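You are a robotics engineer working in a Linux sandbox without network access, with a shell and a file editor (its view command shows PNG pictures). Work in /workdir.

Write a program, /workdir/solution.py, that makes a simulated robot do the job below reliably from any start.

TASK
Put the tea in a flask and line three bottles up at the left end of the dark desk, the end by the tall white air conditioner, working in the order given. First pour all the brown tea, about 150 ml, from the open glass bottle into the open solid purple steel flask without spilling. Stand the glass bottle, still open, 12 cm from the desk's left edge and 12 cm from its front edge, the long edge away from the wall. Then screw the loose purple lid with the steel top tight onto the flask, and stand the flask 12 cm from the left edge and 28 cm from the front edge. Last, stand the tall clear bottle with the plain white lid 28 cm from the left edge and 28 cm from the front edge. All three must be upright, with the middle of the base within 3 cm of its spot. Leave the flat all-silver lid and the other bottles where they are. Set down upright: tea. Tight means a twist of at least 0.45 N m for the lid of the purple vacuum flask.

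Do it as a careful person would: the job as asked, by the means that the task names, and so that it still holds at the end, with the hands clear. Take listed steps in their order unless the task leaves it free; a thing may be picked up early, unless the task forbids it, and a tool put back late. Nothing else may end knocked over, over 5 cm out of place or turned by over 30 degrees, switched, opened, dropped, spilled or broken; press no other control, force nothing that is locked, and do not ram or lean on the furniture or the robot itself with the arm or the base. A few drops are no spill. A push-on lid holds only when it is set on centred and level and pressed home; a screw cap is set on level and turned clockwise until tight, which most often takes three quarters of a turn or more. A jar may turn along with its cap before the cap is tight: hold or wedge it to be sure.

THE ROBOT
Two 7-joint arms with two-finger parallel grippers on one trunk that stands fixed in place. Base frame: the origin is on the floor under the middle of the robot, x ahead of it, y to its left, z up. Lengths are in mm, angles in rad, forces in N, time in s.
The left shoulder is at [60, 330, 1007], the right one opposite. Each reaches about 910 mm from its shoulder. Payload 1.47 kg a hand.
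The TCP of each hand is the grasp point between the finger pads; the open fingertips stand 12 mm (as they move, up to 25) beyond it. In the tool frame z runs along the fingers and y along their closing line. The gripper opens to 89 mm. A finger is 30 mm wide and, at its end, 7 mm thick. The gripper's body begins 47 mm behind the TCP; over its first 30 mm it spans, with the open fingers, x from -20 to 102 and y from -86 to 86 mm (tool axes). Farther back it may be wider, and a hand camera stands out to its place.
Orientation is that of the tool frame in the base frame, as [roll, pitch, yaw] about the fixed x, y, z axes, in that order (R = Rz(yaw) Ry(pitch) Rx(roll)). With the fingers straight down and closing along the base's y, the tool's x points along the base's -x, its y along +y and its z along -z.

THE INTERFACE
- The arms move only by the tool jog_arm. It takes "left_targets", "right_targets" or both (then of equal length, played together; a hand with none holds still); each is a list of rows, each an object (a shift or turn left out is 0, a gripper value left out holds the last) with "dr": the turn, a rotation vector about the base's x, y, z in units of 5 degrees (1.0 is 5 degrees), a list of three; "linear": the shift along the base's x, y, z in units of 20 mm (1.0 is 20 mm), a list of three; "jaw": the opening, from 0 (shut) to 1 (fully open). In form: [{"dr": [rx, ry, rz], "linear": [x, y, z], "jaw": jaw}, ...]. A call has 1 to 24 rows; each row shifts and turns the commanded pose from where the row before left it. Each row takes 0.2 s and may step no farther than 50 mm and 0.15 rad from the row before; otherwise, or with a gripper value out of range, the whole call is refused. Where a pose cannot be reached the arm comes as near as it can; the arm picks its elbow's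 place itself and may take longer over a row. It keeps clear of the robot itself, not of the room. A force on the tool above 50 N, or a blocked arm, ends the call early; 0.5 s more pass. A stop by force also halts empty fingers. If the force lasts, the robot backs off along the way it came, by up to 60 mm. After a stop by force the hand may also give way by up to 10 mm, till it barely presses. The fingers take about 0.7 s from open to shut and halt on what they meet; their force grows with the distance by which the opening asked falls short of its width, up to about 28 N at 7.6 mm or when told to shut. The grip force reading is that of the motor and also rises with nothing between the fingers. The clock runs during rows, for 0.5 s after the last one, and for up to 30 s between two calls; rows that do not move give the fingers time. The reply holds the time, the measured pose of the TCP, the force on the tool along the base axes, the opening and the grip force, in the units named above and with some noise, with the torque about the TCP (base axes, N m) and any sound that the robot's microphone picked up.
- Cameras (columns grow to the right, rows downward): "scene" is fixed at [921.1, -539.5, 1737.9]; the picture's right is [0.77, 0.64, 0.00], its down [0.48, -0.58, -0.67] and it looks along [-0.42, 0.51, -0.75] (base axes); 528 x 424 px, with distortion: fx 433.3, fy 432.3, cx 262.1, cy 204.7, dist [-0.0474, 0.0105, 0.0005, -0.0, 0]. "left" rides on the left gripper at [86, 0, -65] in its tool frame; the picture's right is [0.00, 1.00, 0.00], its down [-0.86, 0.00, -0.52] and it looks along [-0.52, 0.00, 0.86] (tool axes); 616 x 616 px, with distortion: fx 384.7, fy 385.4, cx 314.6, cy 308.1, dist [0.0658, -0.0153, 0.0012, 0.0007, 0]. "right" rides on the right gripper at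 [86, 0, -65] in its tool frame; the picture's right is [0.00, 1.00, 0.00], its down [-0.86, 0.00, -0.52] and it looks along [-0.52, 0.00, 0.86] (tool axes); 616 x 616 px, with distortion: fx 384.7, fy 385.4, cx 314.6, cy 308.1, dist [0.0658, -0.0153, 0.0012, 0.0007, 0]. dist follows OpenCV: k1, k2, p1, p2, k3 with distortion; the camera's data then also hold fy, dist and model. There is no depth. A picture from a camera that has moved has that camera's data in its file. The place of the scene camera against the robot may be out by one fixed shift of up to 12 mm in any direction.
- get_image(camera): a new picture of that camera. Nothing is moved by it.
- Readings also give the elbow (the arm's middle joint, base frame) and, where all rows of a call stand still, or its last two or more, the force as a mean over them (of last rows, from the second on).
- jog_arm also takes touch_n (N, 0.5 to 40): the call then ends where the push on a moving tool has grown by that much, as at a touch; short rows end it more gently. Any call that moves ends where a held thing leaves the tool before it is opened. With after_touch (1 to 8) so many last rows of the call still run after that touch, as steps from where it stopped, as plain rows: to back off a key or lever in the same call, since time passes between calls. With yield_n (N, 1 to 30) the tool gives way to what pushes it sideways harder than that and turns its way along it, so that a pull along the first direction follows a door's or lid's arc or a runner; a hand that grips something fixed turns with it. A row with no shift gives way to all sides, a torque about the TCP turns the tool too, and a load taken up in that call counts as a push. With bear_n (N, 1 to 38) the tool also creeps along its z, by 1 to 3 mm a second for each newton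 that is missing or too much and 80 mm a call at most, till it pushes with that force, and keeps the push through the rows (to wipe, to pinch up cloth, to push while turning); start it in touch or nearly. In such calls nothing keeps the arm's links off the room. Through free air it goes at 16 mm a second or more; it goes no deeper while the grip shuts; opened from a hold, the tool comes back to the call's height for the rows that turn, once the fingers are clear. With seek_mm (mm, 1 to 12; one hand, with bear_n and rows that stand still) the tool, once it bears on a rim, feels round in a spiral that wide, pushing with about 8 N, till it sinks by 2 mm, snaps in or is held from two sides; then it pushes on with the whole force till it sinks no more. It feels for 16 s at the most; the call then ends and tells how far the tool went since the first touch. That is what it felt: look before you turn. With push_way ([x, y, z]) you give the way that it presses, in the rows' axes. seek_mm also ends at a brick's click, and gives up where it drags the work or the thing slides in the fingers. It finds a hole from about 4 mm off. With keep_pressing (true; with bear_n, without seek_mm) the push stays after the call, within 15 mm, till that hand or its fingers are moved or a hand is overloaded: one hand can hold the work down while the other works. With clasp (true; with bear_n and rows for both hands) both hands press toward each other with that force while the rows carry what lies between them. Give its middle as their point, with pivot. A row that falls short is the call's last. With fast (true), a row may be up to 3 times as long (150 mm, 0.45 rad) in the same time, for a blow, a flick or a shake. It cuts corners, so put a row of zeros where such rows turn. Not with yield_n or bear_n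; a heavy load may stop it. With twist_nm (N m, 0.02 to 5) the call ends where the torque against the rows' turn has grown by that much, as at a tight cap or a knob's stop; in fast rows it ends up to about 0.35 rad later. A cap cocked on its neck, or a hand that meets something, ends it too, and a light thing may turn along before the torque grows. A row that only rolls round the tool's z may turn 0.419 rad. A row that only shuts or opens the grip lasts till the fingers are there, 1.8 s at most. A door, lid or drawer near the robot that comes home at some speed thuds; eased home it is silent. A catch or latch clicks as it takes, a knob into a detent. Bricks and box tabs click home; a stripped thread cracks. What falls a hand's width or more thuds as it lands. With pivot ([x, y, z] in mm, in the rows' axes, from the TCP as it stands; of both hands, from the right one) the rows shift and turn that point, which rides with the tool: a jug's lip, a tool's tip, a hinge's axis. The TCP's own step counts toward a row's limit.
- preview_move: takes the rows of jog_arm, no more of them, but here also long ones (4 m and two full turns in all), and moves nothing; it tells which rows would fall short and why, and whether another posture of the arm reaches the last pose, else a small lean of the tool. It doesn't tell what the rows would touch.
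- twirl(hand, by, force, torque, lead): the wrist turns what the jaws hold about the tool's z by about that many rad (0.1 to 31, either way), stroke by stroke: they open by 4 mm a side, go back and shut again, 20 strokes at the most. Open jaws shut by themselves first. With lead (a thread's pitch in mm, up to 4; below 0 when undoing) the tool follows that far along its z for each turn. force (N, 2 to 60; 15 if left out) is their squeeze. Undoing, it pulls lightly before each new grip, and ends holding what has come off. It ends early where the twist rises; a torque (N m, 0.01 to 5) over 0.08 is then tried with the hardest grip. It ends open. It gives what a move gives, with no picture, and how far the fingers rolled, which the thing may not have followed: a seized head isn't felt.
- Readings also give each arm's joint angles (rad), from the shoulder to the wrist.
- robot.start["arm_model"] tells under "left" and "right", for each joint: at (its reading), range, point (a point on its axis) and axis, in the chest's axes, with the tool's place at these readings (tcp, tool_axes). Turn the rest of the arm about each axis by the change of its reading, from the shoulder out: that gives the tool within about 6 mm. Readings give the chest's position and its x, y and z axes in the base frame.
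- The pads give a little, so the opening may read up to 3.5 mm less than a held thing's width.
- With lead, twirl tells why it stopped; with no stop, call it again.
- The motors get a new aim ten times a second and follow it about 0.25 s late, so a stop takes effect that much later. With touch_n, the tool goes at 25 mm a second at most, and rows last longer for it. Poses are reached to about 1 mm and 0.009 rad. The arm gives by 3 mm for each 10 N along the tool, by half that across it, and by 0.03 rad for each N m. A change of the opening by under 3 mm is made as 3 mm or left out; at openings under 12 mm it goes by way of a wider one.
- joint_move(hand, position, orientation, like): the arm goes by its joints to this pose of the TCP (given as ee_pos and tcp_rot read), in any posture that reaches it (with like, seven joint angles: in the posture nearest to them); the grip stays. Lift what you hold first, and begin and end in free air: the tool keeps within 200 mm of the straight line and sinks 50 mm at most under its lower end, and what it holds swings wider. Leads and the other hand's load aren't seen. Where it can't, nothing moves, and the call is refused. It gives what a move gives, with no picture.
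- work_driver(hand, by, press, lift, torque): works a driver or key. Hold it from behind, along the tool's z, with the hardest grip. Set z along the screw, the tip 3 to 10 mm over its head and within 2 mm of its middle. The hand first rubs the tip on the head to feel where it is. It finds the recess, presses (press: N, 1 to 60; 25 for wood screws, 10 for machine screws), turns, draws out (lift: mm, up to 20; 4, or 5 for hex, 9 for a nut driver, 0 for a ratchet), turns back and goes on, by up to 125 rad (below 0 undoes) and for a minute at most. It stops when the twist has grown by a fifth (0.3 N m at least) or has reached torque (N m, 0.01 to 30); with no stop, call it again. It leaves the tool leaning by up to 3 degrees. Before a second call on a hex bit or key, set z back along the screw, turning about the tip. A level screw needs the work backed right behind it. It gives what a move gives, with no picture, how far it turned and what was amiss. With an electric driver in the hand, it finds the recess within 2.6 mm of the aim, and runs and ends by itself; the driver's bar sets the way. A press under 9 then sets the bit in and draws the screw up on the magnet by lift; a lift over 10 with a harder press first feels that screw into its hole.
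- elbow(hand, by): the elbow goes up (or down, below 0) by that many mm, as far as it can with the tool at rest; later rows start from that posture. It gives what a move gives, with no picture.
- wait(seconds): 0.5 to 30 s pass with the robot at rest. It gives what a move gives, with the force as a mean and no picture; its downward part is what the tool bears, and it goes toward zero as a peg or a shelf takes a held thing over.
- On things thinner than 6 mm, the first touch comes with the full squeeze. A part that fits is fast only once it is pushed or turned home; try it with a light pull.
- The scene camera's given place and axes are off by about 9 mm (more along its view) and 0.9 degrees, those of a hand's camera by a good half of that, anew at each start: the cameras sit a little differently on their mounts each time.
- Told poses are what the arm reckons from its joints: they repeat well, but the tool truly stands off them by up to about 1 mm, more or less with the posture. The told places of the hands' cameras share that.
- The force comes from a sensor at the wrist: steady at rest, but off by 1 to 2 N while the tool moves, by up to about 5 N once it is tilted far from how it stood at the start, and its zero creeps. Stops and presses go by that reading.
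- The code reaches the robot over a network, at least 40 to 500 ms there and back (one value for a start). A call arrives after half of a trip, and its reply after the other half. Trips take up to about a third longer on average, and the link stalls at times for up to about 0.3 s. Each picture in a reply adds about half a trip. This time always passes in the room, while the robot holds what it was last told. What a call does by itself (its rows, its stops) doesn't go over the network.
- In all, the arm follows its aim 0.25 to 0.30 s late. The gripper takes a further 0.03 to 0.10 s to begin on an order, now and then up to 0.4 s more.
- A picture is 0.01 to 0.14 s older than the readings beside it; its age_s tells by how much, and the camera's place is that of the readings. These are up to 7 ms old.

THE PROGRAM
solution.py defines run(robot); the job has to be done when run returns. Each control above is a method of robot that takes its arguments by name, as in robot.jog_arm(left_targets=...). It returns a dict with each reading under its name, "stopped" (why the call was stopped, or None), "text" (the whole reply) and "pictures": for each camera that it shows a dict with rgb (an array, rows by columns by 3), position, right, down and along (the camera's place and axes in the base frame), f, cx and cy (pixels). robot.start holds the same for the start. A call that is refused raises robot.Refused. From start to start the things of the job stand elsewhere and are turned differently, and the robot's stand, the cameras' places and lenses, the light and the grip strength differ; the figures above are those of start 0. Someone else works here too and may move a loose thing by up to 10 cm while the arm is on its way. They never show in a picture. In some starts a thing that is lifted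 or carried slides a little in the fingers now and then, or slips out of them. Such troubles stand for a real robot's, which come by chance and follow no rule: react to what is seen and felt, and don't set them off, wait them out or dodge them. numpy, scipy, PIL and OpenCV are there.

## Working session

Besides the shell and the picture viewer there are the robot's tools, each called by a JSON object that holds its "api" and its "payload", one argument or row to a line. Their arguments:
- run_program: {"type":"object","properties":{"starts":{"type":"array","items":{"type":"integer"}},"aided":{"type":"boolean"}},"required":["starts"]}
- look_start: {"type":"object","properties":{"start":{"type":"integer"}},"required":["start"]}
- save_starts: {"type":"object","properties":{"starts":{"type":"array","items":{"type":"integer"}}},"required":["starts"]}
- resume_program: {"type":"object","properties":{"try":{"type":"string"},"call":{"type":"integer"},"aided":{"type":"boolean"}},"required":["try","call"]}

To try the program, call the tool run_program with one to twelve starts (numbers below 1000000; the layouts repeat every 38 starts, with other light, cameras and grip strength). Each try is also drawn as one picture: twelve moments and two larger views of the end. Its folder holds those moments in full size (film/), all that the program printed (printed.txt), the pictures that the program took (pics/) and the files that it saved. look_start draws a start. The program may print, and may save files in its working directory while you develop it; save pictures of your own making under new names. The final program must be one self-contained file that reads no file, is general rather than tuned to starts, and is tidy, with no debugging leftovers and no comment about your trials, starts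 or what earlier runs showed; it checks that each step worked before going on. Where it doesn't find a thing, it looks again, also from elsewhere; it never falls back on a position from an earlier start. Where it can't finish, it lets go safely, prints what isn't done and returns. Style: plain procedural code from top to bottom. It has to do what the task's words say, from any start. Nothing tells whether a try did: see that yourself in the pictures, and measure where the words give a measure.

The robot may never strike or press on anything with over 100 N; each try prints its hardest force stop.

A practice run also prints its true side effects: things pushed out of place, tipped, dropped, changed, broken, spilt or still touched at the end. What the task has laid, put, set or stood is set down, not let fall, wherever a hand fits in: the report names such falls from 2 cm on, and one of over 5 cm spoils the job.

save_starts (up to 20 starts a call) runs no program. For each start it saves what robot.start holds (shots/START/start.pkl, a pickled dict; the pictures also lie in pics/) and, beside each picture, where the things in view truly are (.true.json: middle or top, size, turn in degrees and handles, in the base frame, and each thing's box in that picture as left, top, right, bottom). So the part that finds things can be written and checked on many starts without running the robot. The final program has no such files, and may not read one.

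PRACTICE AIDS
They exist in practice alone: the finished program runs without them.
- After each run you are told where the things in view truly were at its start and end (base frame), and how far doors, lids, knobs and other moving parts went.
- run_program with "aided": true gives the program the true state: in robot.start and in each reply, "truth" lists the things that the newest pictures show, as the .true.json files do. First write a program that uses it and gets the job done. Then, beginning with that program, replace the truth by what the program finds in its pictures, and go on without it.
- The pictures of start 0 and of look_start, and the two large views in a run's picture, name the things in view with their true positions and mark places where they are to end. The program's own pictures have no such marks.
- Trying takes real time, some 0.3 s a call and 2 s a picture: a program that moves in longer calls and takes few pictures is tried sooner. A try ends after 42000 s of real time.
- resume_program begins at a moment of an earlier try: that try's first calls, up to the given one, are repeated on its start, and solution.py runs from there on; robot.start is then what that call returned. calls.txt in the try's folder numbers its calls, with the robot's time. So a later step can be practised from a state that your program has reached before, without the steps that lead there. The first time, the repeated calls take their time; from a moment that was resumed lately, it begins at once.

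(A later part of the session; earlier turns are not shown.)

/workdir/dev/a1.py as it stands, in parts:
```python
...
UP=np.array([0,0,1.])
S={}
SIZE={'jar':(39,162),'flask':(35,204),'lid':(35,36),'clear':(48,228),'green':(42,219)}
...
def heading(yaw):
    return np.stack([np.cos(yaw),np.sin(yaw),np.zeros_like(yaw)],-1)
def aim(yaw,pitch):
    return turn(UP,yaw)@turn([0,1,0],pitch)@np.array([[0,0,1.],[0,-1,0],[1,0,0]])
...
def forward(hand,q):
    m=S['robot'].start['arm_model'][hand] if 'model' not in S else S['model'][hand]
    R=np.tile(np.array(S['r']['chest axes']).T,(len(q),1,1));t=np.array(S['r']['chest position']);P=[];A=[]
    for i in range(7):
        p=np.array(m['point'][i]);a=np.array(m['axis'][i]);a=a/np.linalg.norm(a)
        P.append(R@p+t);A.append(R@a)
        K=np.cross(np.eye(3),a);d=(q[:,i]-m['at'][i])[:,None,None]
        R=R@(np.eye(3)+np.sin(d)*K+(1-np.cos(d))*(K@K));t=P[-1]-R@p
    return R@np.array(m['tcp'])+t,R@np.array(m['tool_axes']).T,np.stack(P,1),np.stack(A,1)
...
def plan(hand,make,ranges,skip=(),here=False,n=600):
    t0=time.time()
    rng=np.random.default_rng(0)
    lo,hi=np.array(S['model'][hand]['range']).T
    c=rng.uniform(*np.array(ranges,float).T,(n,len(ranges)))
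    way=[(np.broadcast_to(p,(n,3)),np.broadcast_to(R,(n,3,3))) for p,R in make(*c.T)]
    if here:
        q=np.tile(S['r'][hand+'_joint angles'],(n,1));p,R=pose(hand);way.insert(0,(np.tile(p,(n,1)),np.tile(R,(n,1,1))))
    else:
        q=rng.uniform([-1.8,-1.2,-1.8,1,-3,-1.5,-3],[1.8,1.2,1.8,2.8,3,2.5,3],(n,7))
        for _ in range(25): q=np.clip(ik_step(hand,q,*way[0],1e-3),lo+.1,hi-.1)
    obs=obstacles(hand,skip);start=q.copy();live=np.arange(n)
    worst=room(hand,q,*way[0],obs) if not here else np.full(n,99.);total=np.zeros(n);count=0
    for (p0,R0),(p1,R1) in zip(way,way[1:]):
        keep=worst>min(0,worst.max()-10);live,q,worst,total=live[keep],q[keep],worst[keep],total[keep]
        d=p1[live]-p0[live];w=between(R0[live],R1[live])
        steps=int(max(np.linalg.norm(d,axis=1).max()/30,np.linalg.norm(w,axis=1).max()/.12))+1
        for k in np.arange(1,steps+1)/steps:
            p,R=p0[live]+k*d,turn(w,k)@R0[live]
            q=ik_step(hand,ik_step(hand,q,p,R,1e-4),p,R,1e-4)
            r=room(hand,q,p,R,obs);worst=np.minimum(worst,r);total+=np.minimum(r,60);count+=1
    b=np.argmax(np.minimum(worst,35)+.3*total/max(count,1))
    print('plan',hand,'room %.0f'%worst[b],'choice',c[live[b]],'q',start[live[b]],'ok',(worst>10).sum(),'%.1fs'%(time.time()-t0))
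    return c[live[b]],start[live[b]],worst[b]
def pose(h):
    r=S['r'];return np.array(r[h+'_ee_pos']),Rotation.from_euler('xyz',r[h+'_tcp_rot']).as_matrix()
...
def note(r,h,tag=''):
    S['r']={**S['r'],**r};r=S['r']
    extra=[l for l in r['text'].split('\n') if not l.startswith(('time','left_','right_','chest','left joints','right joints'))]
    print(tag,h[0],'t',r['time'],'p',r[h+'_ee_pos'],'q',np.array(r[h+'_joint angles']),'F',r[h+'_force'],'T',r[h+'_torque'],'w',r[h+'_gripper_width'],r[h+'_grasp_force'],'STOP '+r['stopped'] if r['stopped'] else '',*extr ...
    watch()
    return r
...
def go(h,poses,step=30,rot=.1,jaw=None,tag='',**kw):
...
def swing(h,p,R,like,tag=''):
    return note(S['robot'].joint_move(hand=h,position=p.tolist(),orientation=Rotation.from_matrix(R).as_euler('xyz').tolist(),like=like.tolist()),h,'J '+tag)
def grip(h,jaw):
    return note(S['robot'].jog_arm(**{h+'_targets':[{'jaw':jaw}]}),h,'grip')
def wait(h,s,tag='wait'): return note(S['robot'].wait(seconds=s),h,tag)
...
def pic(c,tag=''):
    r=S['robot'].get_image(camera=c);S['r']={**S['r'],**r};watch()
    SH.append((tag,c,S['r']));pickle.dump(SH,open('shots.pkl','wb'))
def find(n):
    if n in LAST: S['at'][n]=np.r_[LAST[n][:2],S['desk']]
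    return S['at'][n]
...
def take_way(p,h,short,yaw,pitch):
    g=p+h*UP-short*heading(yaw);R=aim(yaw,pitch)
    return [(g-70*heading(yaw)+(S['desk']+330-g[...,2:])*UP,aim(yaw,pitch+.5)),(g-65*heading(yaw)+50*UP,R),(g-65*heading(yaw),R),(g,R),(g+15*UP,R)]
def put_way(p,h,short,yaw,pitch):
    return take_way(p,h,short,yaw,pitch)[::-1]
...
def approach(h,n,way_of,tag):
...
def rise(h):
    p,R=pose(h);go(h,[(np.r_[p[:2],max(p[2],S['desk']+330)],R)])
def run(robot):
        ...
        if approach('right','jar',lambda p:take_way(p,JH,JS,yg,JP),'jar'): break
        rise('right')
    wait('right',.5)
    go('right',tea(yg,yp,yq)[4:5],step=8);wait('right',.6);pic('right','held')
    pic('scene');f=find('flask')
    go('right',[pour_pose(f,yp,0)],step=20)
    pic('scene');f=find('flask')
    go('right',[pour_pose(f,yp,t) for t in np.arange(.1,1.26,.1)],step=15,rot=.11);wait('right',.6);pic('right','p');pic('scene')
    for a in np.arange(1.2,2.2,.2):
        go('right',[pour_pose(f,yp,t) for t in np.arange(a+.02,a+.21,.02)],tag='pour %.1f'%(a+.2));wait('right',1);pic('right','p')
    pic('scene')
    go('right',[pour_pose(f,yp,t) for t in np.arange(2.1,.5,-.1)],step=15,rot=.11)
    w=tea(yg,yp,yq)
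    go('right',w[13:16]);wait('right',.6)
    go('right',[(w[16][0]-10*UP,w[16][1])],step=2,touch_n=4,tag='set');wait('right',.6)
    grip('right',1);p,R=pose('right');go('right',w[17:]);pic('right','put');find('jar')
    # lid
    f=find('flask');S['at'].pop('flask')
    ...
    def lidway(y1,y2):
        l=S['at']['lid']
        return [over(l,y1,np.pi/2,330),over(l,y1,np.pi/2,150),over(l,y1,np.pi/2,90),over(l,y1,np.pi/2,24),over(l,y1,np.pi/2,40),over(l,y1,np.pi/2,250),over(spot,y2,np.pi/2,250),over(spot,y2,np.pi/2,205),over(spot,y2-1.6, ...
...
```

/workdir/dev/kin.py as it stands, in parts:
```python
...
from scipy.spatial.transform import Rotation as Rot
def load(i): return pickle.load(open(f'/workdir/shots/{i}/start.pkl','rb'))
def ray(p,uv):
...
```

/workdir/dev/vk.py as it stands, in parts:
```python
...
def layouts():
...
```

```bash
cd /workdir; cut -c1-420 runs/006_start0/printed.txt | sed 's/hardest press.*//' | head -190
```

```text
 l t 2.5 p [329.0, 329.9, 1350.0] q [ 0.45 -0.2  -0.31  0.99 -0.08  2.33 -3.05] F [0.2, -0.2, 0.0] T [0.02, 0.02, 0.01] w 88.9 0.0 
plan right room 39 choice [-0.5  -0.18  0.54] q [ 0.14 -0.27  0.07  1.95 -0.63  0.9   0.97] ok 84 4.3s
J  r t 11.5 p [586.6, -301.3, 1205.1] q [ 0.14 -0.27  0.08  1.94 -0.63  0.9   0.97] F [0.0, 0.4, 0.1] T [-0.03, 0.02, -0.04] w 88.9 0.1 
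jar r t 13.9 p [590.6, -303.6, 1020.3] q [-0.07 -0.15  0.33  2.43 -1.94  0.76  2.36] F [0.0, 0.2, -0.2] T [-0.01, -0.01, -0.02] w 88.9 0.0 
jar r t 15.3 p [590.8, -302.6, 970.6] q [-0.06 -0.03  0.35  2.46 -2.04  0.88  2.5 ] F [-0.1, 0.0, 0.2] T [0.01, 0.02, 0.01] w 88.9 0.0 
jar r t 18.9 p [648.1, -335.0, 969.0] q [-0.11  0.12  0.29  2.28 -2.14  0.81  2.48] F [0.0, 0.1, -0.1] T [-0.01, 0.0, -0.02] w 88.9 0.2 
grip r t 21.3 p [648.1, -335.0, 969.3] q [-0.11  0.12  0.29  2.28 -2.14  0.81  2.48] F [0.5, -0.1, 0.2] T [0.07, 0.01, -0.03] w 75.9 27.7 
wait r t 22.5 p [648.1, -335.0, 969.3] q [-0.11  0.12  0.29  2.28 -2.14  0.81  2.48] F [-0.6, 0.4, 0.0] T [-0.06, -0.03, -0.01] w 75.9 27.6 
 r t 23.6 p [647.5, -335.1, 984.6] q [-0.12  0.09  0.29  2.28 -2.12  0.79  2.46] F [0.0, 0.0, -4.2] T [0.02, 0.04, 0.01] w 75.9 27.9 
      moved jar [ 654. -338.  971.] tilt 1 yaw 101.0 in R [-11.4  -0.6  10.3] in L 
wait r t 24.9 p [647.8, -335.0, 984.9] q [-0.12  0.09  0.29  2.28 -2.12  0.79  2.46] F [-0.2, 0.2, -4.3] T [0.01, 0.03, -0.01] w 75.9 28.1 
 r t 27.9 p [576.6, -231.3, 1038.6] q [-0.04 -0.25  0.32  2.45 -2.2   0.52  2.48] F [0.2, 0.1, -4.0] T [0.01, 0.08, -0.01] w 75.9 27.9 
      moved jar [ 583. -232. 1025.] tilt 1 yaw 119.0 in R [-11.5  -0.4   9.7] in L 
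 r t 31.3 p [581.9, -209.0, 1097.8] q [-0.06 -0.21  0.56  2.36 -1.83  0.93  1.06] F [0.0, -0.1, -4.4] T [0.14, 0.0, 0.02] w 75.9 28.4 
      moved jar [ 587. -222. 1093.] tilt 69 yaw 146.0 in R [-10.5  -0.2  10.4] in L 
wait r t 32.6 p [581.9, -209.4, 1097.5] q [-0.06 -0.21  0.55  2.36 -1.83  0.93  1.06] F [0.0, -0.1, -4.4] T [0.14, 0.0, 0.01] w 75.9 27.5 
pour 1.4 r t 36.0 p [581.6, -205.0, 1111.4] q [-0.06 -0.2   0.58  2.35 -1.83  0.99  0.87] F [0.2, 0.1, -3.5] T [0.15, 0.06, -0.03] w 75.9 27.6 
      moved jar [ 586. -218. 1108.] tilt 80 yaw 158.0 in R [-10.2  -1.3   9.7] in L 
wait r t 37.7 p [581.4, -204.9, 1110.5] q [-0.06 -0.2   0.58  2.35 -1.84  0.99  0.87] F [0.1, -0.1, -4.4] T [0.12, 0.0, 0.0] w 75.9 27.6 
pour 1.6 r t 40.7 p [583.0, -199.4, 1125.6] q [-0.06 -0.2   0.6   2.33 -1.86  1.03  0.69] F [-0.2, -0.1, -3.8] T [0.09, 0.0, 0.02] w 75.9 27.7 
      moved jar [ 588. -213. 1125.] tilt 91 yaw 171.0 in R [-10.1  -0.9  10.3] in L 
wait r t 42.4 p [583.0, -199.5, 1125.5] q [-0.06 -0.2   0.6   2.33 -1.86  1.03  0.69] F [-0.1, -0.1, -3.2] T [0.09, 0.02, 0.02] w 75.9 28.1 
pour 1.8 r t 45.4 p [583.7, -191.9, 1138.1] q [-0.06 -0.19  0.62  2.33 -1.9   1.08  0.51] F [0.0, 0.3, -2.9] T [0.08, 0.01, -0.05] w 75.9 28.4 
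      moved jar [ 588. -205. 1140.] tilt 103 yaw -175.0 in R [-10.1  -0.9   9.5] in L 
wait r t 47.1 p [583.8, -191.9, 1137.9] q [-0.06 -0.19  0.62  2.33 -1.9   1.08  0.51] F [-0.1, 0.2, -2.9] T [0.08, 0.01, -0.02] w 75.9 27.9 
pour 2.0 r t 50.1 p [585.7, -181.8, 1147.3] q [-0.06 -0.17  0.64  2.31 -1.94  1.13  0.34] F [0.0, 0.1, -2.7] T [0.08, 0.02, -0.02] w 75.9 27.5 
      moved jar [ 591. -194. 1152.] tilt 114 yaw -163.0 in R [-9.7 -0.3 10.2] in L 
wait r t 51.8 p [585.7, -182.3, 1147.4] q [-0.06 -0.17  0.64  2.31 -1.94  1.13  0.34] F [0.2, 0.1, -3.0] T [0.06, -0.01, -0.02] w 75.9 27.8 
pour 2.2 r t 54.9 p [588.4, -170.4, 1157.3] q [-0.06 -0.15  0.66  2.3  -1.99  1.16  0.16] F [-0.1, 0.0, -2.8] T [0.06, 0.01, 0.0] w 75.9 28.3 
      moved jar [ 594. -181. 1164.] tilt 126 yaw -155.0 in R [-9.2 -0.1 10.2] in L 
wait r t 56.5 p [588.5, -170.5, 1157.1] q [-0.06 -0.15  0.66  2.3  -1.99  1.16  0.16] F [-0.1, 0.0, -2.8] T [0.06, 0.02, 0.0] w 75.9 28.2 
pour 2.4 r t 59.5 p [589.5, -157.0, 1162.3] q [-0.05 -0.13  0.68  2.29 -2.03  1.19 -0.03] F [-0.2, 0.0, -2.5] T [0.07, 0.05, 0.0] w 75.9 27.8 
      moved jar [ 595. -166. 1171.] tilt 137 yaw -149.0 in R [-9.5  0.1  9.8] in L 
wait r t 61.2 p [589.6, -157.2, 1162.3] q [-0.05 -0.13  0.68  2.29 -2.03  1.19 -0.03] F [0.0, 0.0, -2.6] T [0.07, 0.05, 0.0] w 75.9 27.8 
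 r t 66.1 p [577.0, -231.5, 1061.2] q [-0.03 -0.25  0.4   2.44 -1.93  0.69  1.7 ] F [-0.2, 0.4, -2.8] T [0.04, 0.02, -0.03] w 75.9 28.6 
      moved jar [ 582. -240. 1050.] tilt 34 yaw 125.0 in R [-11.3  -0.2   9.7] in L 
 r t 71.8 p [512.1, 179.8, 1153.3] q [ 0.28  0.16  0.62  1.8  -1.88  0.38  1.9 ] F [0.0, -0.3, -2.8] T [-0.01, 0.03, 0.03] w 75.9 27.9 
      moved jar [ 518.  184. 1140.] tilt 1 yaw 160.0 in R [-11.   -0.5  10.4] in L 
 r t 73.7 p [507.7, 176.4, 985.8] q [ 0.33  0.37  0.64  1.98 -2.4   0.67  2.4 ] F [0.0, 0.4, -2.4] T [-0.06, 0.06, -0.03] w 75.9 27.5 
      moved jar [513. 180. 973.] tilt 1 yaw 160.0 in R [-10.7  -0.3   9.4] in L 
wait r t 75.0 p [507.9, 176.2, 985.8] q [ 0.33  0.37  0.64  1.98 -2.4   0.66  2.4 ] F [0.2, 0.2, -2.8] T [-0.02, 0.03, -0.01] w 75.9 28.5 
set r t 77.8 p [507.3, 176.5, 969.4] q [ 0.34  0.4   0.64  2.   -2.44  0.7   2.42] F [0.4, 0.5, -0.2] T [-0.03, 0.05, 0.03] w 75.9 28.0 STOP stopped in row 11 (right hand): the force on the tool changed by as much as was asked; the commanded pose now lies on the row's line, as far along as the tool got stopped in row 11 (right hand): the force on the tool changed by as much as was asked; the commanded pose now lies o
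      moved jar [513. 180. 956.] tilt 1 yaw 160.0 in R [-11.3  -0.    9.9] in L 
wait r t 79.1 p [507.3, 176.4, 969.4] q [ 0.34  0.4   0.64  2.   -2.44  0.7   2.42] F [0.5, 0.7, 0.2] T [-0.06, 0.07, 0.02] w 75.9 27.9 
grip r t 80.2 p [507.4, 176.4, 969.4] q [ 0.34  0.4   0.64  2.   -2.44  0.7   2.42] F [0.2, 0.1, 0.3] T [-0.02, 0.04, 0.01] w 88.9 0.0 
 r t 83.4 p [447.5, 139.7, 1203.9] q [ 0.39 -0.06  0.55  1.77 -0.4   0.7   0.62] F [0.4, 0.2, 0.1] T [-0.01, 0.03, 0.01] w 88.9 0.1 
plan right room 71 choice [0.26 2.68] q [ 0.32 -0.03  0.03  1.38  0.    1.79  0.09] ok 151 1.3s
J  r t 87.1 p [470.6, -180.2, 1204.6] q [ 0.13 -0.04  0.22  1.39  0.01  1.78  0.08] F [0.5, -0.1, 0.0] T [0.01, 0.06, 0.0] w 88.9 0.1 
plan left room -42 choice [-0.8  -0.72] q [-0.16  0.9   1.9   1.36  1.57 -1.09 -2.46] ok 0 0.7s
J  l t 93.1 p [549.4, -73.8, 1204.6] q [-0.17  0.87  1.87  1.36  1.61 -1.06 -2.45] F [0.3, -0.1, -0.7] T [-0.11, -0.14, -0.05] w 88.9 0.1 
flask l t 96.3 p [555.0, -76.3, 1003.2] q [-0.41  1.57  1.55  2.26 -0.01 -1.05 -1.55] F [0.2, -0.2, -0.5] T [-0.13, -0.19, -0.04] w 88.9 0.1 
flask l t 97.7 p [553.3, -77.7, 982.3] q [-0.41  1.6   1.51  2.26 -0.08 -1.05 -1.54] F [0.3, -0.1, -0.5] T [-0.13, -0.18, -0.05] w 88.9 0.1 STOP stopped in row 2 (left hand): the arm was blocked (forearm on something outside); the commanded pose is now the measured one the left forearm leant on something, up to 30 N stops so far: 1 stopped in row 2 (left hand): the arm was blocked (forearm on something outside); the 
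flask l t 99.3 p [558.3, -81.8, 984.8] q [-0.39  1.6   1.51  2.23 -0.09 -1.04 -1.53] F [0.1, -0.1, -0.6] T [-0.14, -0.2, -0.04] w 88.9 0.0 STOP stopped in row 2 (left hand): the arm was blocked (forearm on something outside); the commanded pose is now the measured one the left forearm leant on something, up to 56 N 
grip l t 101.3 p [560.2, -80.4, 984.4] q [-0.39  1.59  1.5   2.23 -0.09 -1.04 -1.53] F [0.4, 0.0, -0.3] T [-0.11, -0.17, -0.07] w 0.0 22.7  the left forearm leant on something, up to 13 N 
 l t 102.6 p [568.6, -90.2, 985.4] q [-0.36  1.59  1.5   2.18 -0.1  -1.02 -1.52] F [0.3, -0.2, -1.0] T [-0.16, -0.21, -0.04] w 0.0 22.9 STOP stopped in row 4 (left hand): the arm was blocked (forearm on something outside); the commanded pose is now the measured one the left forearm leant on something, up to 43 N 
      moved flask [ 608. -134.  977.] tilt 0 yaw 19.0 in R  in L [-9.2  2.5 58.7]
set l t 105.2 p [571.0, -91.0, 987.1] q [-0.34  1.5   1.43  2.16 -0.14 -1.04 -1.4 ] F [0.0, -0.1, -0.7] T [-0.12, -0.18, -0.04] w 0.0 22.6 STOP stopped in row 6 (left hand): the arm was blocked (forearm on something outside); the commanded pose is now the measured one the left forearm leant on something, up to 52 N 
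      moved flask [ 610. -134.  977.] tilt 0 yaw 18.0 in R  in L [-11.4   2.8  57.7]
wait l t 106.4 p [570.9, -91.0, 987.1] q [-0.34  1.5   1.43  2.16 -0.14 -1.04 -1.4 ] F [0.2, -0.2, -0.4] T [-0.13, -0.19, -0.03] w 0.0 22.9  
lid r t 108.9 p [469.6, -179.9, 1024.9] q [ 0.13 -0.15  0.21  2.03  0.03  1.25  0.07] F [0.0, 0.1, 0.5] T [0.0, 0.0, 0.01] w 88.9 0.0  
lid r t 110.3 p [470.2, -179.9, 965.4] q [ 0.13 -0.11  0.21  2.16  0.02  1.08  0.07] F [0.1, 0.0, 0.4] T [0.01, 0.02, 0.0] w 88.9 0.0  
lid r t 114.0 p [470.8, -179.8, 898.8] q [ 0.13 -0.02  0.22  2.27  0.01  0.89  0.08] F [0.1, 0.2, 0.2] T [-0.02, 0.01, 0.0] w 88.9 0.1  
grip r t 115.8 p [470.7, -179.9, 898.9] q [ 0.13 -0.02  0.22  2.27  0.01  0.89  0.08] F [0.2, 0.2, 0.2] T [-0.03, 0.01, 0.01] w 68.2 27.9  
 r t 121.3 p [553.8, -153.7, 1124.1] q [ 0.14  0.2   0.24  1.35 -0.04  1.6  -1.33] F [0.0, 0.0, -0.4] T [0.0, -0.01, 0.0] w 68.2 28.2  
      moved lid [ 554. -154. 1118.] tilt 0 yaw -7.0 in R [-0.3  0.2  6.1] in L [131.4  53.2  36.1]
 r t 124.0 p [609.3, -134.5, 1124.3] q [ 0.14  0.48  0.35  0.95 -0.16  1.72 -2.25] F [-0.2, 0.1, 0.0] T [-0.01, -0.02, 0.0] w 68.2 27.6  
      moved lid [ 610. -135. 1119.] tilt 0 yaw 48.0 in R [-0.8 -0.1  5.3] in L [130.3  -0.2  62. ]
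wait r t 125.9 p [609.3, -135.0, 1124.2] q [ 0.14  0.48  0.35  0.95 -0.16  1.72 -2.25] F [0.1, 0.0, -0.3] T [0.01, 0.0, 0.0] w 68.2 27.9  
seat r t 130.6 p [609.6, -134.9, 1090.7] q [ 0.1   0.43  0.35  1.14 -0.15  1.59 -2.26] F [0.1, 0.3, 0.6] T [-0.07, 0.02, -0.01] w 68.2 27.3 STOP stopped in row 20 (right hand): the force on the tool changed by as much as was asked; the commanded pose now lies on the row's line, as far along as the tool got 
      moved lid [ 610. -135. 1085.] tilt 0 yaw 49.0 in R [-0.4  0.1  5.7] in L [96.4  0.6 61.2]
wait r t 131.9 p [609.6, -134.8, 1090.7] q [ 0.1   0.43  0.35  1.14 -0.15  1.59 -2.26] F [-0.1, 0.2, 0.2] T [-0.05, -0.01, -0.01] w 68.2 28.0  
bear r t 134.0 p [609.5, -134.7, 1090.6] q [ 0.1   0.43  0.35  1.14 -0.15  1.59 -2.26] F [-0.6, 1.0, 6.9] T [-0.16, 0.14, -0.02] w 68.2 27.7  
twirl r t 154.2 p [605.0, -139.2, 1088.0] q [ 0.32  0.38  0.02  1.2  -0.    1.55  0.52] F [0.2, 0.1, 0.3] T [-0.02, 0.03, 0.0] w 84.0 0.0  
      moved flask [ 601. -140.  977.] tilt 0 yaw -89.0 in R [ -4.3   2.4 111. ] in L [-11.3  13.3  55.8]
      moved lid [ 601. -140. 1082.] tilt 0 yaw 70.0 in R [-3.8  1.6  6. ] in L [93.7 10.7 58.4]
_joint angles: [0.323, 0.377, 0.017, 1.204, -0.003, 1.553, 0.522]
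right_elbow: [207.9, -279.0, 1260.0]
chest position: [0.0, -0.1, 1006.9]
chest axes: [[1.0, 0.0, 0.0], [0.0, 1.0, 0.0], [0.0, 0.0, 1.0]]

stops so far: 4
fingers rolled: 6.004
strokes: 3
twirl r t 183.5 p [600.0, -140.0, 1085.6] q [ 0.28  0.35  0.07  1.25 -0.02  1.53  0.25] F [0.1, 0.2, 0.1] T [-0.03, 0.02, 0.0] w 84.3 0.0  
      moved flask [ 597. -143.  977.] tilt 0 yaw -120.0 in R [ -4.    3.6 108.5] in L [-11.   18.2  55. ]
      moved lid [ 597. -143. 1079.] tilt 0 yaw 88.0 in R [-3.3  2.7  6.6] in L [90.9 15.7 57.5]
t_joint angles: [0.283, 0.351, 0.072, 1.25, -0.017, 1.532, 0.251]
right_elbow: [203.1, -284.9, 1263.8]
chest position: [0.0, -0.1, 1006.9]
chest axes: [[1.0, 0.0, 0.0], [0.0, 1.0, 0.0], [0.0, 0.0, 1.0]]

stops so far: 4
fingers rolled: 6.004
strokes: 4
twirl r t 213.2 p [591.4, -142.9, 1084.9] q [ 0.24  0.31  0.12  1.31 -0.01  1.51 -0.03] F [0.2, -0.1, 0.0] T [0.02, 0.03, 0.0] w 84.0 0.0  
      moved flask [ 586. -144.  977.] tilt 0 yaw 58.0 in R [ -6.5   1.2 107.8] in L [-10.6  26.9  48. ]
      moved lid [ 586. -144. 1077.] tilt 0 yaw 108.0 in R [-5.5 -0.8  7.9] in L [89.3 24.4 50.4]
joint angles: [0.239, 0.311, 0.115, 1.311, -0.014, 1.511, -0.031]
right_elbow: [194.1, -291.0, 1270.1]
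chest position: [0.0, -0.1, 1006.9]
chest axes: [[1.0, 0.0, 0.0], [0.0, 1.0, 0.0], [0.0, 0.0, 1.0]]

stops so far: 4
fingers rolled: 6.004
strokes: 4
grip r t 214.6 p [591.4, -142.9, 1084.9] q [ 0.24  0.31  0.12  1.31 -0.01  1.51 -0.03] F [0.3, 0.0, 0.1] T [0.01, 0.05, 0.0] w 88.9 0.2  
 r t 216.3 p [590.9, -143.6, 1194.4] q [ 0.3   0.66  0.11  0.41 -0.05  2.06 -0.02] F [0.4, 0.2, 0.0] T [-0.02, 0.06, 0.0] w 88.9 0.0  right hand out of reach, approached as far as the arm can: row 5 (row 5: the arm is stretched; short by 11.0 mm and 0.0 rad) 
SHORT 10.634848376916244
 r t 219.5 p [399.2, -329.6, 1250.5] q [ 0.07 -0.28 -0.06  1.49  0.01  1.93 -0.37] F [0.1, 0.1, 0.1] T [-0.01, 0.02, 0.0] w 88.9 0.1  
 l t 221.2 p [597.2, -126.7, 978.8] q [-0.23  1.52  1.42  1.98 -0.15 -0.96 -1.36] F [0.3, 1.1, -0.5] T [-0.13, -0.19, -0.05] w 0.0 23.0 STOP stopped in row 5 (left hand): the arm was blocked; the commanded pose is now the measured one the left forearm leant on something, up to 37 N 
      moved flask [ 596. -179.  978.] tilt 2 yaw 40.0 in R  in L [-1.4 37.1 36.8]
      moved lid [ 595. -182. 1078.] tilt 2 yaw 90.0 in R  in L [98.5 39.9 40.1]
set l t 222.5 p [599.1, -124.0, 979.0] q [-0.23  1.51  1.42  1.98 -0.15 -0.96 -1.36] F [-0.2, 0.3, -0.5] T [-0.15, -0.2, 0.03] w 0.0 23.6 STOP stopped in row 3 (left hand): the force on the tool changed by as much as was asked; the commanded pose now lies on the row's line, as far along as the tool got the left forearm leant on something, up to 16 N 
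      moved flask [ 597. -176.  977.] tilt 0 yaw 40.0 in R  in L [-2.5 37.7 35.8]
      moved lid [ 597. -176. 1077.] tilt 0 yaw 90.0 in R  in L [97.5 37.5 37.4]
wait l t 223.8 p [599.0, -124.7, 979.6] q [-0.23  1.52  1.42  1.98 -0.15 -0.96 -1.36] F [0.2, 0.8, -0.7] T [-0.12, -0.19, -0.01] w 0.0 22.9  the left forearm leant on something, up to 19 N 
grip l t 225.3 p [598.7, -124.8, 980.7] q [-0.23  1.51  1.42  1.98 -0.15 -0.96 -1.36] F [0.2, -0.2, -0.5] T [-0.13, -0.17, -0.04] w 88.9 0.0  the left forearm leant on something, up to 24 N 
      moved flask [ 575. -201.  977.] tilt 0 yaw 74.0 in R  in L [-4.4 70.  38.2]
      moved lid [ 575. -201. 1077.] tilt 0 yaw 124.0 in R  in L [95.5 69.8 40.5]
 l t 226.5 p [597.5, -96.6, 982.5] q [-0.32  1.5   1.41  2.07 -0.17 -0.96 -1.33] F [0.3, -0.3, -0.5] T [-0.13, -0.18, -0.03] w 88.9 0.0 STOP stopped in row 3 (left hand): the arm was blocked (forearm on something outside); the commanded pose is now the measured one the left forearm leant on something, up to 32 N 
plan right room -46 choice [0.9  1.18] q [-0.8   0.54  1.12  1.4   0.38  0.71 -1.04] ok 0 0.8s
J  r t 229.9 p [752.2, -209.4, 1205.2] q [-0.79  0.53  1.1   1.4   0.39  0.72 -1.04] F [0.4, 0.0, 0.1] T [0.0, 0.04, 0.03] w 88.9 0.0  the left forearm leant on something, up to 8 N 
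clear r t 232.6 p [756.3, -204.9, 1009.7] q [-1.02  1.44  1.57  1.83  0.57  0.1  -2.02] F [0.4, 0.1, 0.0] T [0.01, 0.02, 0.04] w 88.9 0.0  the left forearm leant on something, up to 10 N 
clear r t 233.9 p [754.9, -205.7, 959.6] q [-1.02  1.55  1.53  1.83  0.52  0.1  -2.09] F [0.5, -0.1, 0.2] T [-0.01, 0.03, 0.07] w 88.9 0.1  the left forearm leant on something, up to 7 N 
clear r t 237.6 p [796.5, -154.8, 960.7] q [-0.81  1.56  1.54  1.63  0.5   0.07 -2.06] F [0.2, -0.1, 0.4] T [-0.03, 0.04, 0.02] w 88.9 0.1  the left forearm leant on something, up to 7 N 
grip r t 239.6 p [796.2, -154.8, 960.8] q [-0.81  1.56  1.54  1.64  0.5   0.07 -2.07] F [0.8, 0.3, 0.4] T [-0.13, 0.03, 0.02] w 77.7 28.1  the left forearm leant on something, up to 7 N 
 r t 244.0 p [706.1, -43.7, 967.5] q [-0.77  1.44  1.49  1.81  0.56  0.15 -2.  ] F [5.1, -4.4, -2.8] T [-0.03, 0.29, 0.52] w 77.7 27.5 STOP stopped in row 16 (right hand): the arm was blocked (hand on the other arm); the commanded pose is now the measured one right hand out of reach, approached as far as the arm can: row 16 (row 16: the arm would meet the other arm; short by 12.0 mm and 0.017 rad) the left forearm le
      moved flask [ 558. -168.  980.] tilt 6 yaw 53.0 in R  in L [ 1.1 97.9 31.2]
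      moved clear [709. -38. 982.] tilt 3 yaw -74.0 in R [14.8  0.1  5.7] in L [   3.1 -100.    55. ]
      moved lid [ 550. -160. 1079.] tilt 6 yaw 103.0 in R  in L [100.2  97.5  21.1]
set r t 245.2 p [706.3, -43.6, 967.7] q [-0.77  1.44  1.49  1.81  0.55  0.15 -2.  ] F [1.3, -0.6, -4.5] T [-0.01, 0.02, 0.14] w 77.7 27.7 STOP stopped in row 3 (right hand): the force on the tool changed by as much as was asked (hand on the other arm); the commanded pose now lies on the row's line, as far along as the tool got the left forearm leant on something, up to 12 N 
      moved lid [ 552. -160. 1079.] tilt 6 yaw 102.0 in R  in L [99.2 96.5 23.3]
wait r t 246.5 p [706.5, -44.1, 968.7] q [-0.77  1.44  1.49  1.81  0.55  0.15 -2.  ] F [1.5, -1.0, -5.0] T [0.0, -0.02, 0.21] w 77.7 27.8  the left forearm leant on something, up to 6 N 
grip r t 247.6 p [707.3, -44.6, 970.7] q [-0.77  1.43  1.49  1.81  0.55  0.15 -2.  ] F [2.2, -1.2, 1.1] T [0.0, 0.07, 0.09] w 88.5 0.1  the left forearm leant on something, up to 7 N 
      moved flask [ 560. -169.  979.] tilt 5 yaw 51.0 in R  in L [-0.3 97.  34.2]
      moved clear [705. -42. 976.] tilt 0 yaw -74.0 in R [ 5.3 -3.3  1.3] in L [ -2.7 -94.6  55.5]
      moved lid [ 555. -162. 1079.] tilt 5 yaw 101.0 in R  in L [99.8 95.7 27.1]
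 r t 250.2 p [639.6, -42.6, 1102.1] q [-0.95  0.88  1.61  1.99  0.68  0.21 -1.65] F [-0.8, -0.9, 3.0] T [-0.2, 0.06, -0.08] w 88.9 0.0 STOP stopped in row 10 (left hand): the arm was blocked; the commanded pose is now the measured one the left forearm leant on something, up to 19 N heard: thud, thud 
      moved flask [ 418. -156.  909.] tilt 91 yaw 84.0 in R  in L 
      moved clear [783.  56. 917.] tilt 88 yaw 31.0 in R  in L 
      moved lid [ 319. -145.  907.] tilt 91 yaw 84.0 in R  in L 
      moved clear [785.  57. 917.] tilt 88 yaw 32.0 in R  in L 
      moved clear [739.  32. 915.] tilt 89 yaw 30.0 in R  in L 
```

View /workdir/runs/006_start0/film.png

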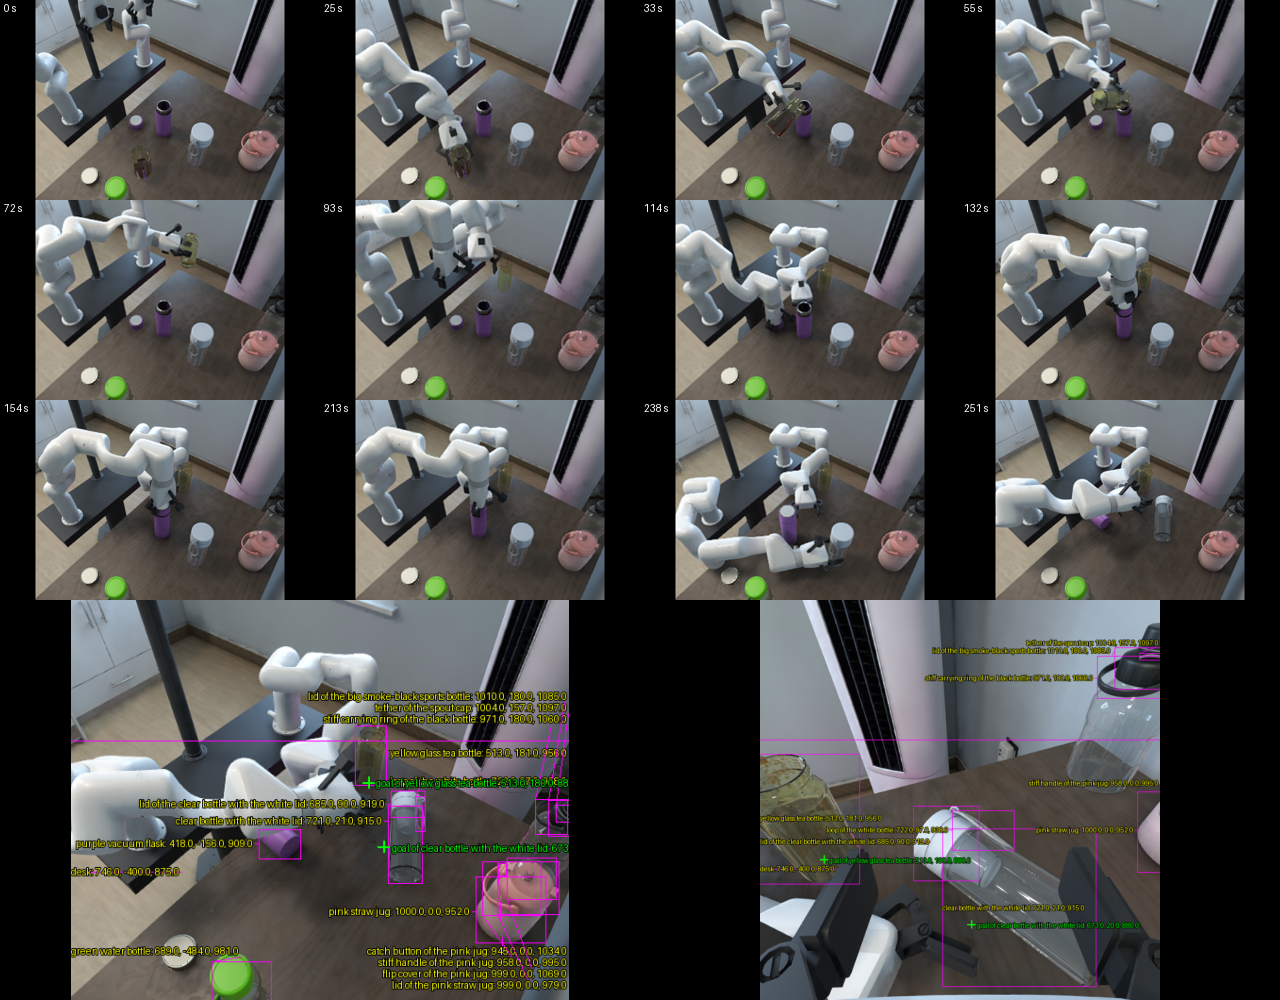

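```bash
cd /workdir/dev; cat > off1.py <<'E'
import a1,vk,pickle,numpy as np
from a1 import *
L=vk.layouts()
for i in (0,19,36,6,34,35,5):
    s=pickle.load(open(f'/workdir/shots/{i}/start.pkl','rb'));l={k:np.r_[v,875] for k,v in L[i].items()}
    S.update(r=dict(s),model=s['arm_model'],desk=875,corner=l['corner'],at=dict(jar=l['g1'],flask=l['flask'],lid=l['lid'],clear=l['clear'],green=l['green']))
    f=l['flask'];d=f-[60,-330,875];spot=f-d*max(0,1-540/np.linalg.norm(d));g2=l['g2'];g3=l['g3'];FH=78
    print(i,f,spot)
    def flaskway(ya,yb):
        return take_way(S['at']['flask'],FH,6,ya,0)+put_way(spot,FH,6,ya,0)[:2]+put_way(spot,FH,6,ya,0)[:1]+put_way(g2,FH,6,yb,0)
    plan('left',flaskway,[(-1.3,.5),(0.3,1.5)],skip=('flask','arm'),n=2500)
    plan('left',lambda ya:take_way(f,FH,6,ya,0),[(-1.3,.5)],skip=('flask','arm'),n=1000)
    plan('left',lambda ya:take_way(g2,FH,6,ya,0),[(-2,-.5)],skip=('flask','arm'),n=1000)
    plan('left',lambda ya:take_way(g2,FH,6,ya,0),[(.3,1.6)],skip=('flask','arm'),n=1000)
    S['at']['flask']=g2
    plan('right',lambda ya,yb:take_way(S['at']['clear'],85,6,ya,0)+put_way(g3,85,6,yb,0),[(-.3,.9),(0,1.2)],skip=('clear','lid','arm'),n=1500)
E
python3 off1.py
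```

```text
0 [ 603. -128.  875.] [ 566.11 -141.72  875.  ]
plan left room 12 choice [-0.48  1.09] q [ 0.16 -0.06  0.56  1.91 -0.72  0.3   0.84] ok 2 1.5s
plan left room 26 choice [-0.41] q [ 0.58 -0.03  0.18  1.86 -0.87  0.41  1.01] ok 37 0.5s
plan left room 32 choice [-1.52] q [ 2.36 -0.76 -2.03  0.99  0.38  1.53 -1.38] ok 122 0.5s
plan left room 15 choice [1.08] q [ 0.6   0.69  0.32  0.76 -1.29  1.94  1.6 ] ok 22 0.4s
plan right room 39 choice [0.68 1.1 ] q [ 0.89  0.31 -0.99  1.54  1.27  0.82 -1.27] ok 68 1.1s
19 [ 486. -136.  875.] [ 486. -136.  875.]
plan left room 8 choice [-0.66  1.45] q [ 1.02 -0.32 -0.16  2.18 -0.79  0.29  0.82] ok 0 1.2s
plan left room 12 choice [-1.08] q [ 2.51 -0.61 -1.19  1.6   2.3  -0.71 -2.83] ok 3 0.4s
plan left room 32 choice [-1.64] q [ 0.28  0.57 -1.13  1.18  1.5   2.3  -1.9 ] ok 159 0.5s
plan left room 32 choice [1.38] q [ 0.52  0.59  0.48  0.9  -1.29  2.24  1.83] ok 63 0.4s
plan right room 39 choice [-0.25  0.18] q [-0.5   0.01  1.12  1.75 -1.09  0.87  1.39] ok 50 0.9s
36 [617. -93. 875.] [ 556.89 -118.58  875.  ]
plan left room 2 choice [-0.52  0.94] q [ 0.47 -0.1   0.17  1.99 -0.51  0.2   0.58] ok 0 1.2s
plan left room 23 choice [-0.87] q [ 1.09 -0.09 -0.45  1.95  0.69  0.29 -0.82] ok 23 0.4s
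plan left room 32 choice [-1.46] q [-0.83  0.71  0.98  0.99  0.49  1.58 -1.44] ok 112 0.4s
plan left room 21 choice [1.18] q [ 0.27  0.82  1.09  0.79 -1.86  2.19  1.63] ok 33 0.4s
plan right room 39 choice [0.68 1.1 ] q [ 0.68  0.25 -0.58  1.53  1.09  0.64 -1.15] ok 70 0.9s
6 [550. -40. 875.] [524.71 -54.97 875.  ]
plan left room 12 choice [-0.41  1.24] q [ 0.72 -0.37 -0.02  2.21 -0.82  0.35  0.92] ok 3 1.2s
plan left room 24 choice [-0.97] q [-0.87 -0.77  0.9   2.11  1.6   1.17 -1.32] ok 10 0.4s
plan left room 32 choice [-1.52] q [ 2.08 -0.74 -1.95  1.07  0.4   1.67 -1.47] ok 122 0.4s
plan left room 30 choice [1.33] q [ 0.3   0.54  0.59  1.03 -1.33  2.09  1.78] ok 69 0.4s
plan right room 39 choice [-0.25  0.18] q [-0.06  0.37  0.93  1.43 -1.35  1.13  1.42] ok 60 0.9s
34 [ 485. -123.  875.] [ 485. -123.  875.]
plan left room 25 choice [-0.39  1.28] q [ 0.57 -0.31  0.36  2.1  -0.86  0.54  1.16] ok 18 1.2s
plan left room 26 choice [-0.4] q [ 0.74 -0.3   0.21  2.1  -0.92  0.56  1.18] ok 34 0.3s
plan left room 32 choice [-1.76] q [ 0.28  0.63 -1.05  1.06  1.55  2.31 -1.86] ok 177 0.4s
plan left room 28 choice [1.28] q [ 0.73  0.61  0.23  0.85 -1.18  2.17  1.77] ok 35 0.3s
plan right room 39 choice [0.79 1.13] q [-1.65 -0.65  1.2   1.84  1.66  1.36 -1.45] ok 40 0.9s
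35 [ 632. -101.  875.] [ 561.32 -129.3   875.  ]
plan left room -38 choice [-0.89  0.34] q [ 1.99 -0.13 -1.33  1.9   0.53  0.27 -0.74] ok 0 1.0s
plan left room 21 choice [-0.85] q [ 1.11 -0.03 -0.48  1.89  0.72  0.29 -0.82] ok 21 0.4s
plan left room 32 choice [-1.46] q [-0.83  0.71  0.98  0.99  0.49  1.58 -1.44] ok 112 0.4s
plan left room 21 choice [1.18] q [ 0.26  0.82  1.09  0.79 -1.85  2.19  1.63] ok 33 0.4s
plan right room 39 choice [0.68 1.1 ] q [ 0.68  0.25 -0.58  1.53  1.09  0.64 -1.15] ok 69 0.8s
5 [ 560. -180.  875.] [ 560. -180.  875.]
plan left room 13 choice [-0.6   1.11] q [ 0.83 -0.04 -0.01  1.9  -0.72  0.29  0.81] ok 2 0.8s
plan left room 18 choice [-1.02] q [ 1.62 -0.05 -0.83  1.9   0.7   0.3  -0.83] ok 17 0.3s
plan left room 32 choice [-1.59] q [ 0.03  0.47 -0.49  1.11  1.26  1.96 -1.75] ok 146 0.3s
plan left room 22 choice [1.19] q [ 0.42  0.79  1.    0.78 -1.77  2.28  1.69] ok 28 0.3s
plan right room 39 choice [0.79 1.13] q [-1.9  -0.59  1.47  1.65  1.64  1.29 -1.43] ok 54 0.7s
```

```bash
cd /workdir/dev; python3 - <<'E'
s=open('a1.py').read()
s=s.replace("    return c[live[b]],start[live[b]],worst[b]","    if worst[b]<0 and 'robot' in S: raise RuntimeError('no plan')\n    return c[live[b]],start[live[b]],worst[b]")
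s=s.replace("'STOP '+r['stopped'] if r['stopped'] else '',*extra)","*[e[:170] for e in extra if not e.startswith(('stops so','hardest'))])")
a=s.index("    FH=78")
s=s[:a]+'''    FH=70;FP=.1
    while True:
        def flaskway(ya):
            return take_way(S['at']['flask'],FH,6,ya,FP)+put_way(spot,FH,6,ya,FP)
        (ya,),q,_=plan('left',flaskway,[(-1.3,.3)],skip=('flask','arm'),n=1500)
        swing('left',*flaskway(ya)[0],q);pic('left','hover')
        if approach('left','flask',lambda p:take_way(p,FH,6,ya,FP),'flask'): break
        rise('left')
    w=flaskway(ya)
    go('left',w[4:5],step=8);pic('left','held');go('left',w[5:6],step=10);go('left',[(w[6][0]-10*UP,w[6][1])],step=2,touch_n=4,tag='set');wait('left',.6);pic('right','spot')
    spot=find('flask')
    while not approach('right','lid',lambda p:lidway(y1,y2),'lid'): rise('right')
    w=lidway(y1,y2)
    go('right',w[4:5],step=8);pic('right','lidheld');go('right',w[5:7]);pic('right','overflask');pic('left','overflask');wait('right',.6)
    go('right',[(w[7][0]-25*UP,w[7][1])],step=2,touch_n=4,tag='seat');wait('right',.6)
    note(robot.jog_arm(right_targets=[{}]*5,bear_n=8),'right','bear')
    for k in range(4):
        r=note(robot.twirl(hand='right',by=6.,force=25,torque=.7,lead=3),'right','twirl');print(r['left_torque'])
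        if r['fingers rolled']<5.9: break
    pic('scene')
    grip('right',1);p,R=pose('right');go('right',[(p+50*UP,R)]);pic('right','done');go('right',[(np.array([400,-330,1250.]),R)])
    grip('left',1);go('left',flaskway(ya)[7:]);find('flask');S['at'].pop('lid');SIZE['flask']=(35,220)
    while True:
        def way2(ya,yb):
            return top_way(S['at']['flask'],ya)+top_way(g2,yb)[::-1]
        (ya,yb),q,_=plan('left',way2,[(-1.3,.3),(-1.3,.5)],skip=('flask',),n=1000)
        swing('left',*way2(ya,yb)[0],q);pic('left','hover')
        if approach('left','flask',lambda p:top_way(p,ya),'flask'): break
        rise('left')
    w=way2(ya,yb);go('left',w[4:5],step=8);pic('left','held');go('left',w[5:6],step=15);go('left',[(w[6][0]-10*UP,w[6][1])],step=2,touch_n=4,tag='set');wait('left',.6)
    grip('left',1);go('left',w[7:]);pic('left','put');find('flask')
    while True:
        def clearway(ya,yb):
            return take_way(S['at']['clear'],85,6,ya,0.05)+put_way(g3,85,6,yb,0.05)
        (ya,yb),q,_=plan('right',clearway,[(-.3,.9),(0,1.2)],skip=('clear',),n=1500)
        swing('right',*clearway(ya,yb)[0],q);pic('right','hover')
        if approach('right','clear',lambda p:take_way(p,85,6,ya,0.05),'clear'): break
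        rise('right')
    w=clearway(ya,yb);go('right',w[4:5],step=8);pic('right','held');go('right',w[5:6],step=15);go('right',[(w[6][0]-10*UP,w[6][1])],step=2,touch_n=4,tag='set');wait('right',.6)
    grip('right',1);go('right',w[7:]);pic('right','put');pic('scene')
def top_way(p,yaw):
    R=aim(yaw,.85);g=p+196*UP-3*heading(yaw);z=R[...,2]
    return [(g-80*z+70*UP,R),(g-80*z+30*UP,R),(g-70*z,R),(g,R),(g+15*UP,R)]
'''
s=s.replace("np.arange(1.2,2.2,.2)","np.arange(1.2,2.1,.2)").replace("wait('right',1);pic('right','p')","wait('right',1)")
open('a1.py','w').write(s)
E
cp a1.py ../solution.py
```

```text
(no output)
```

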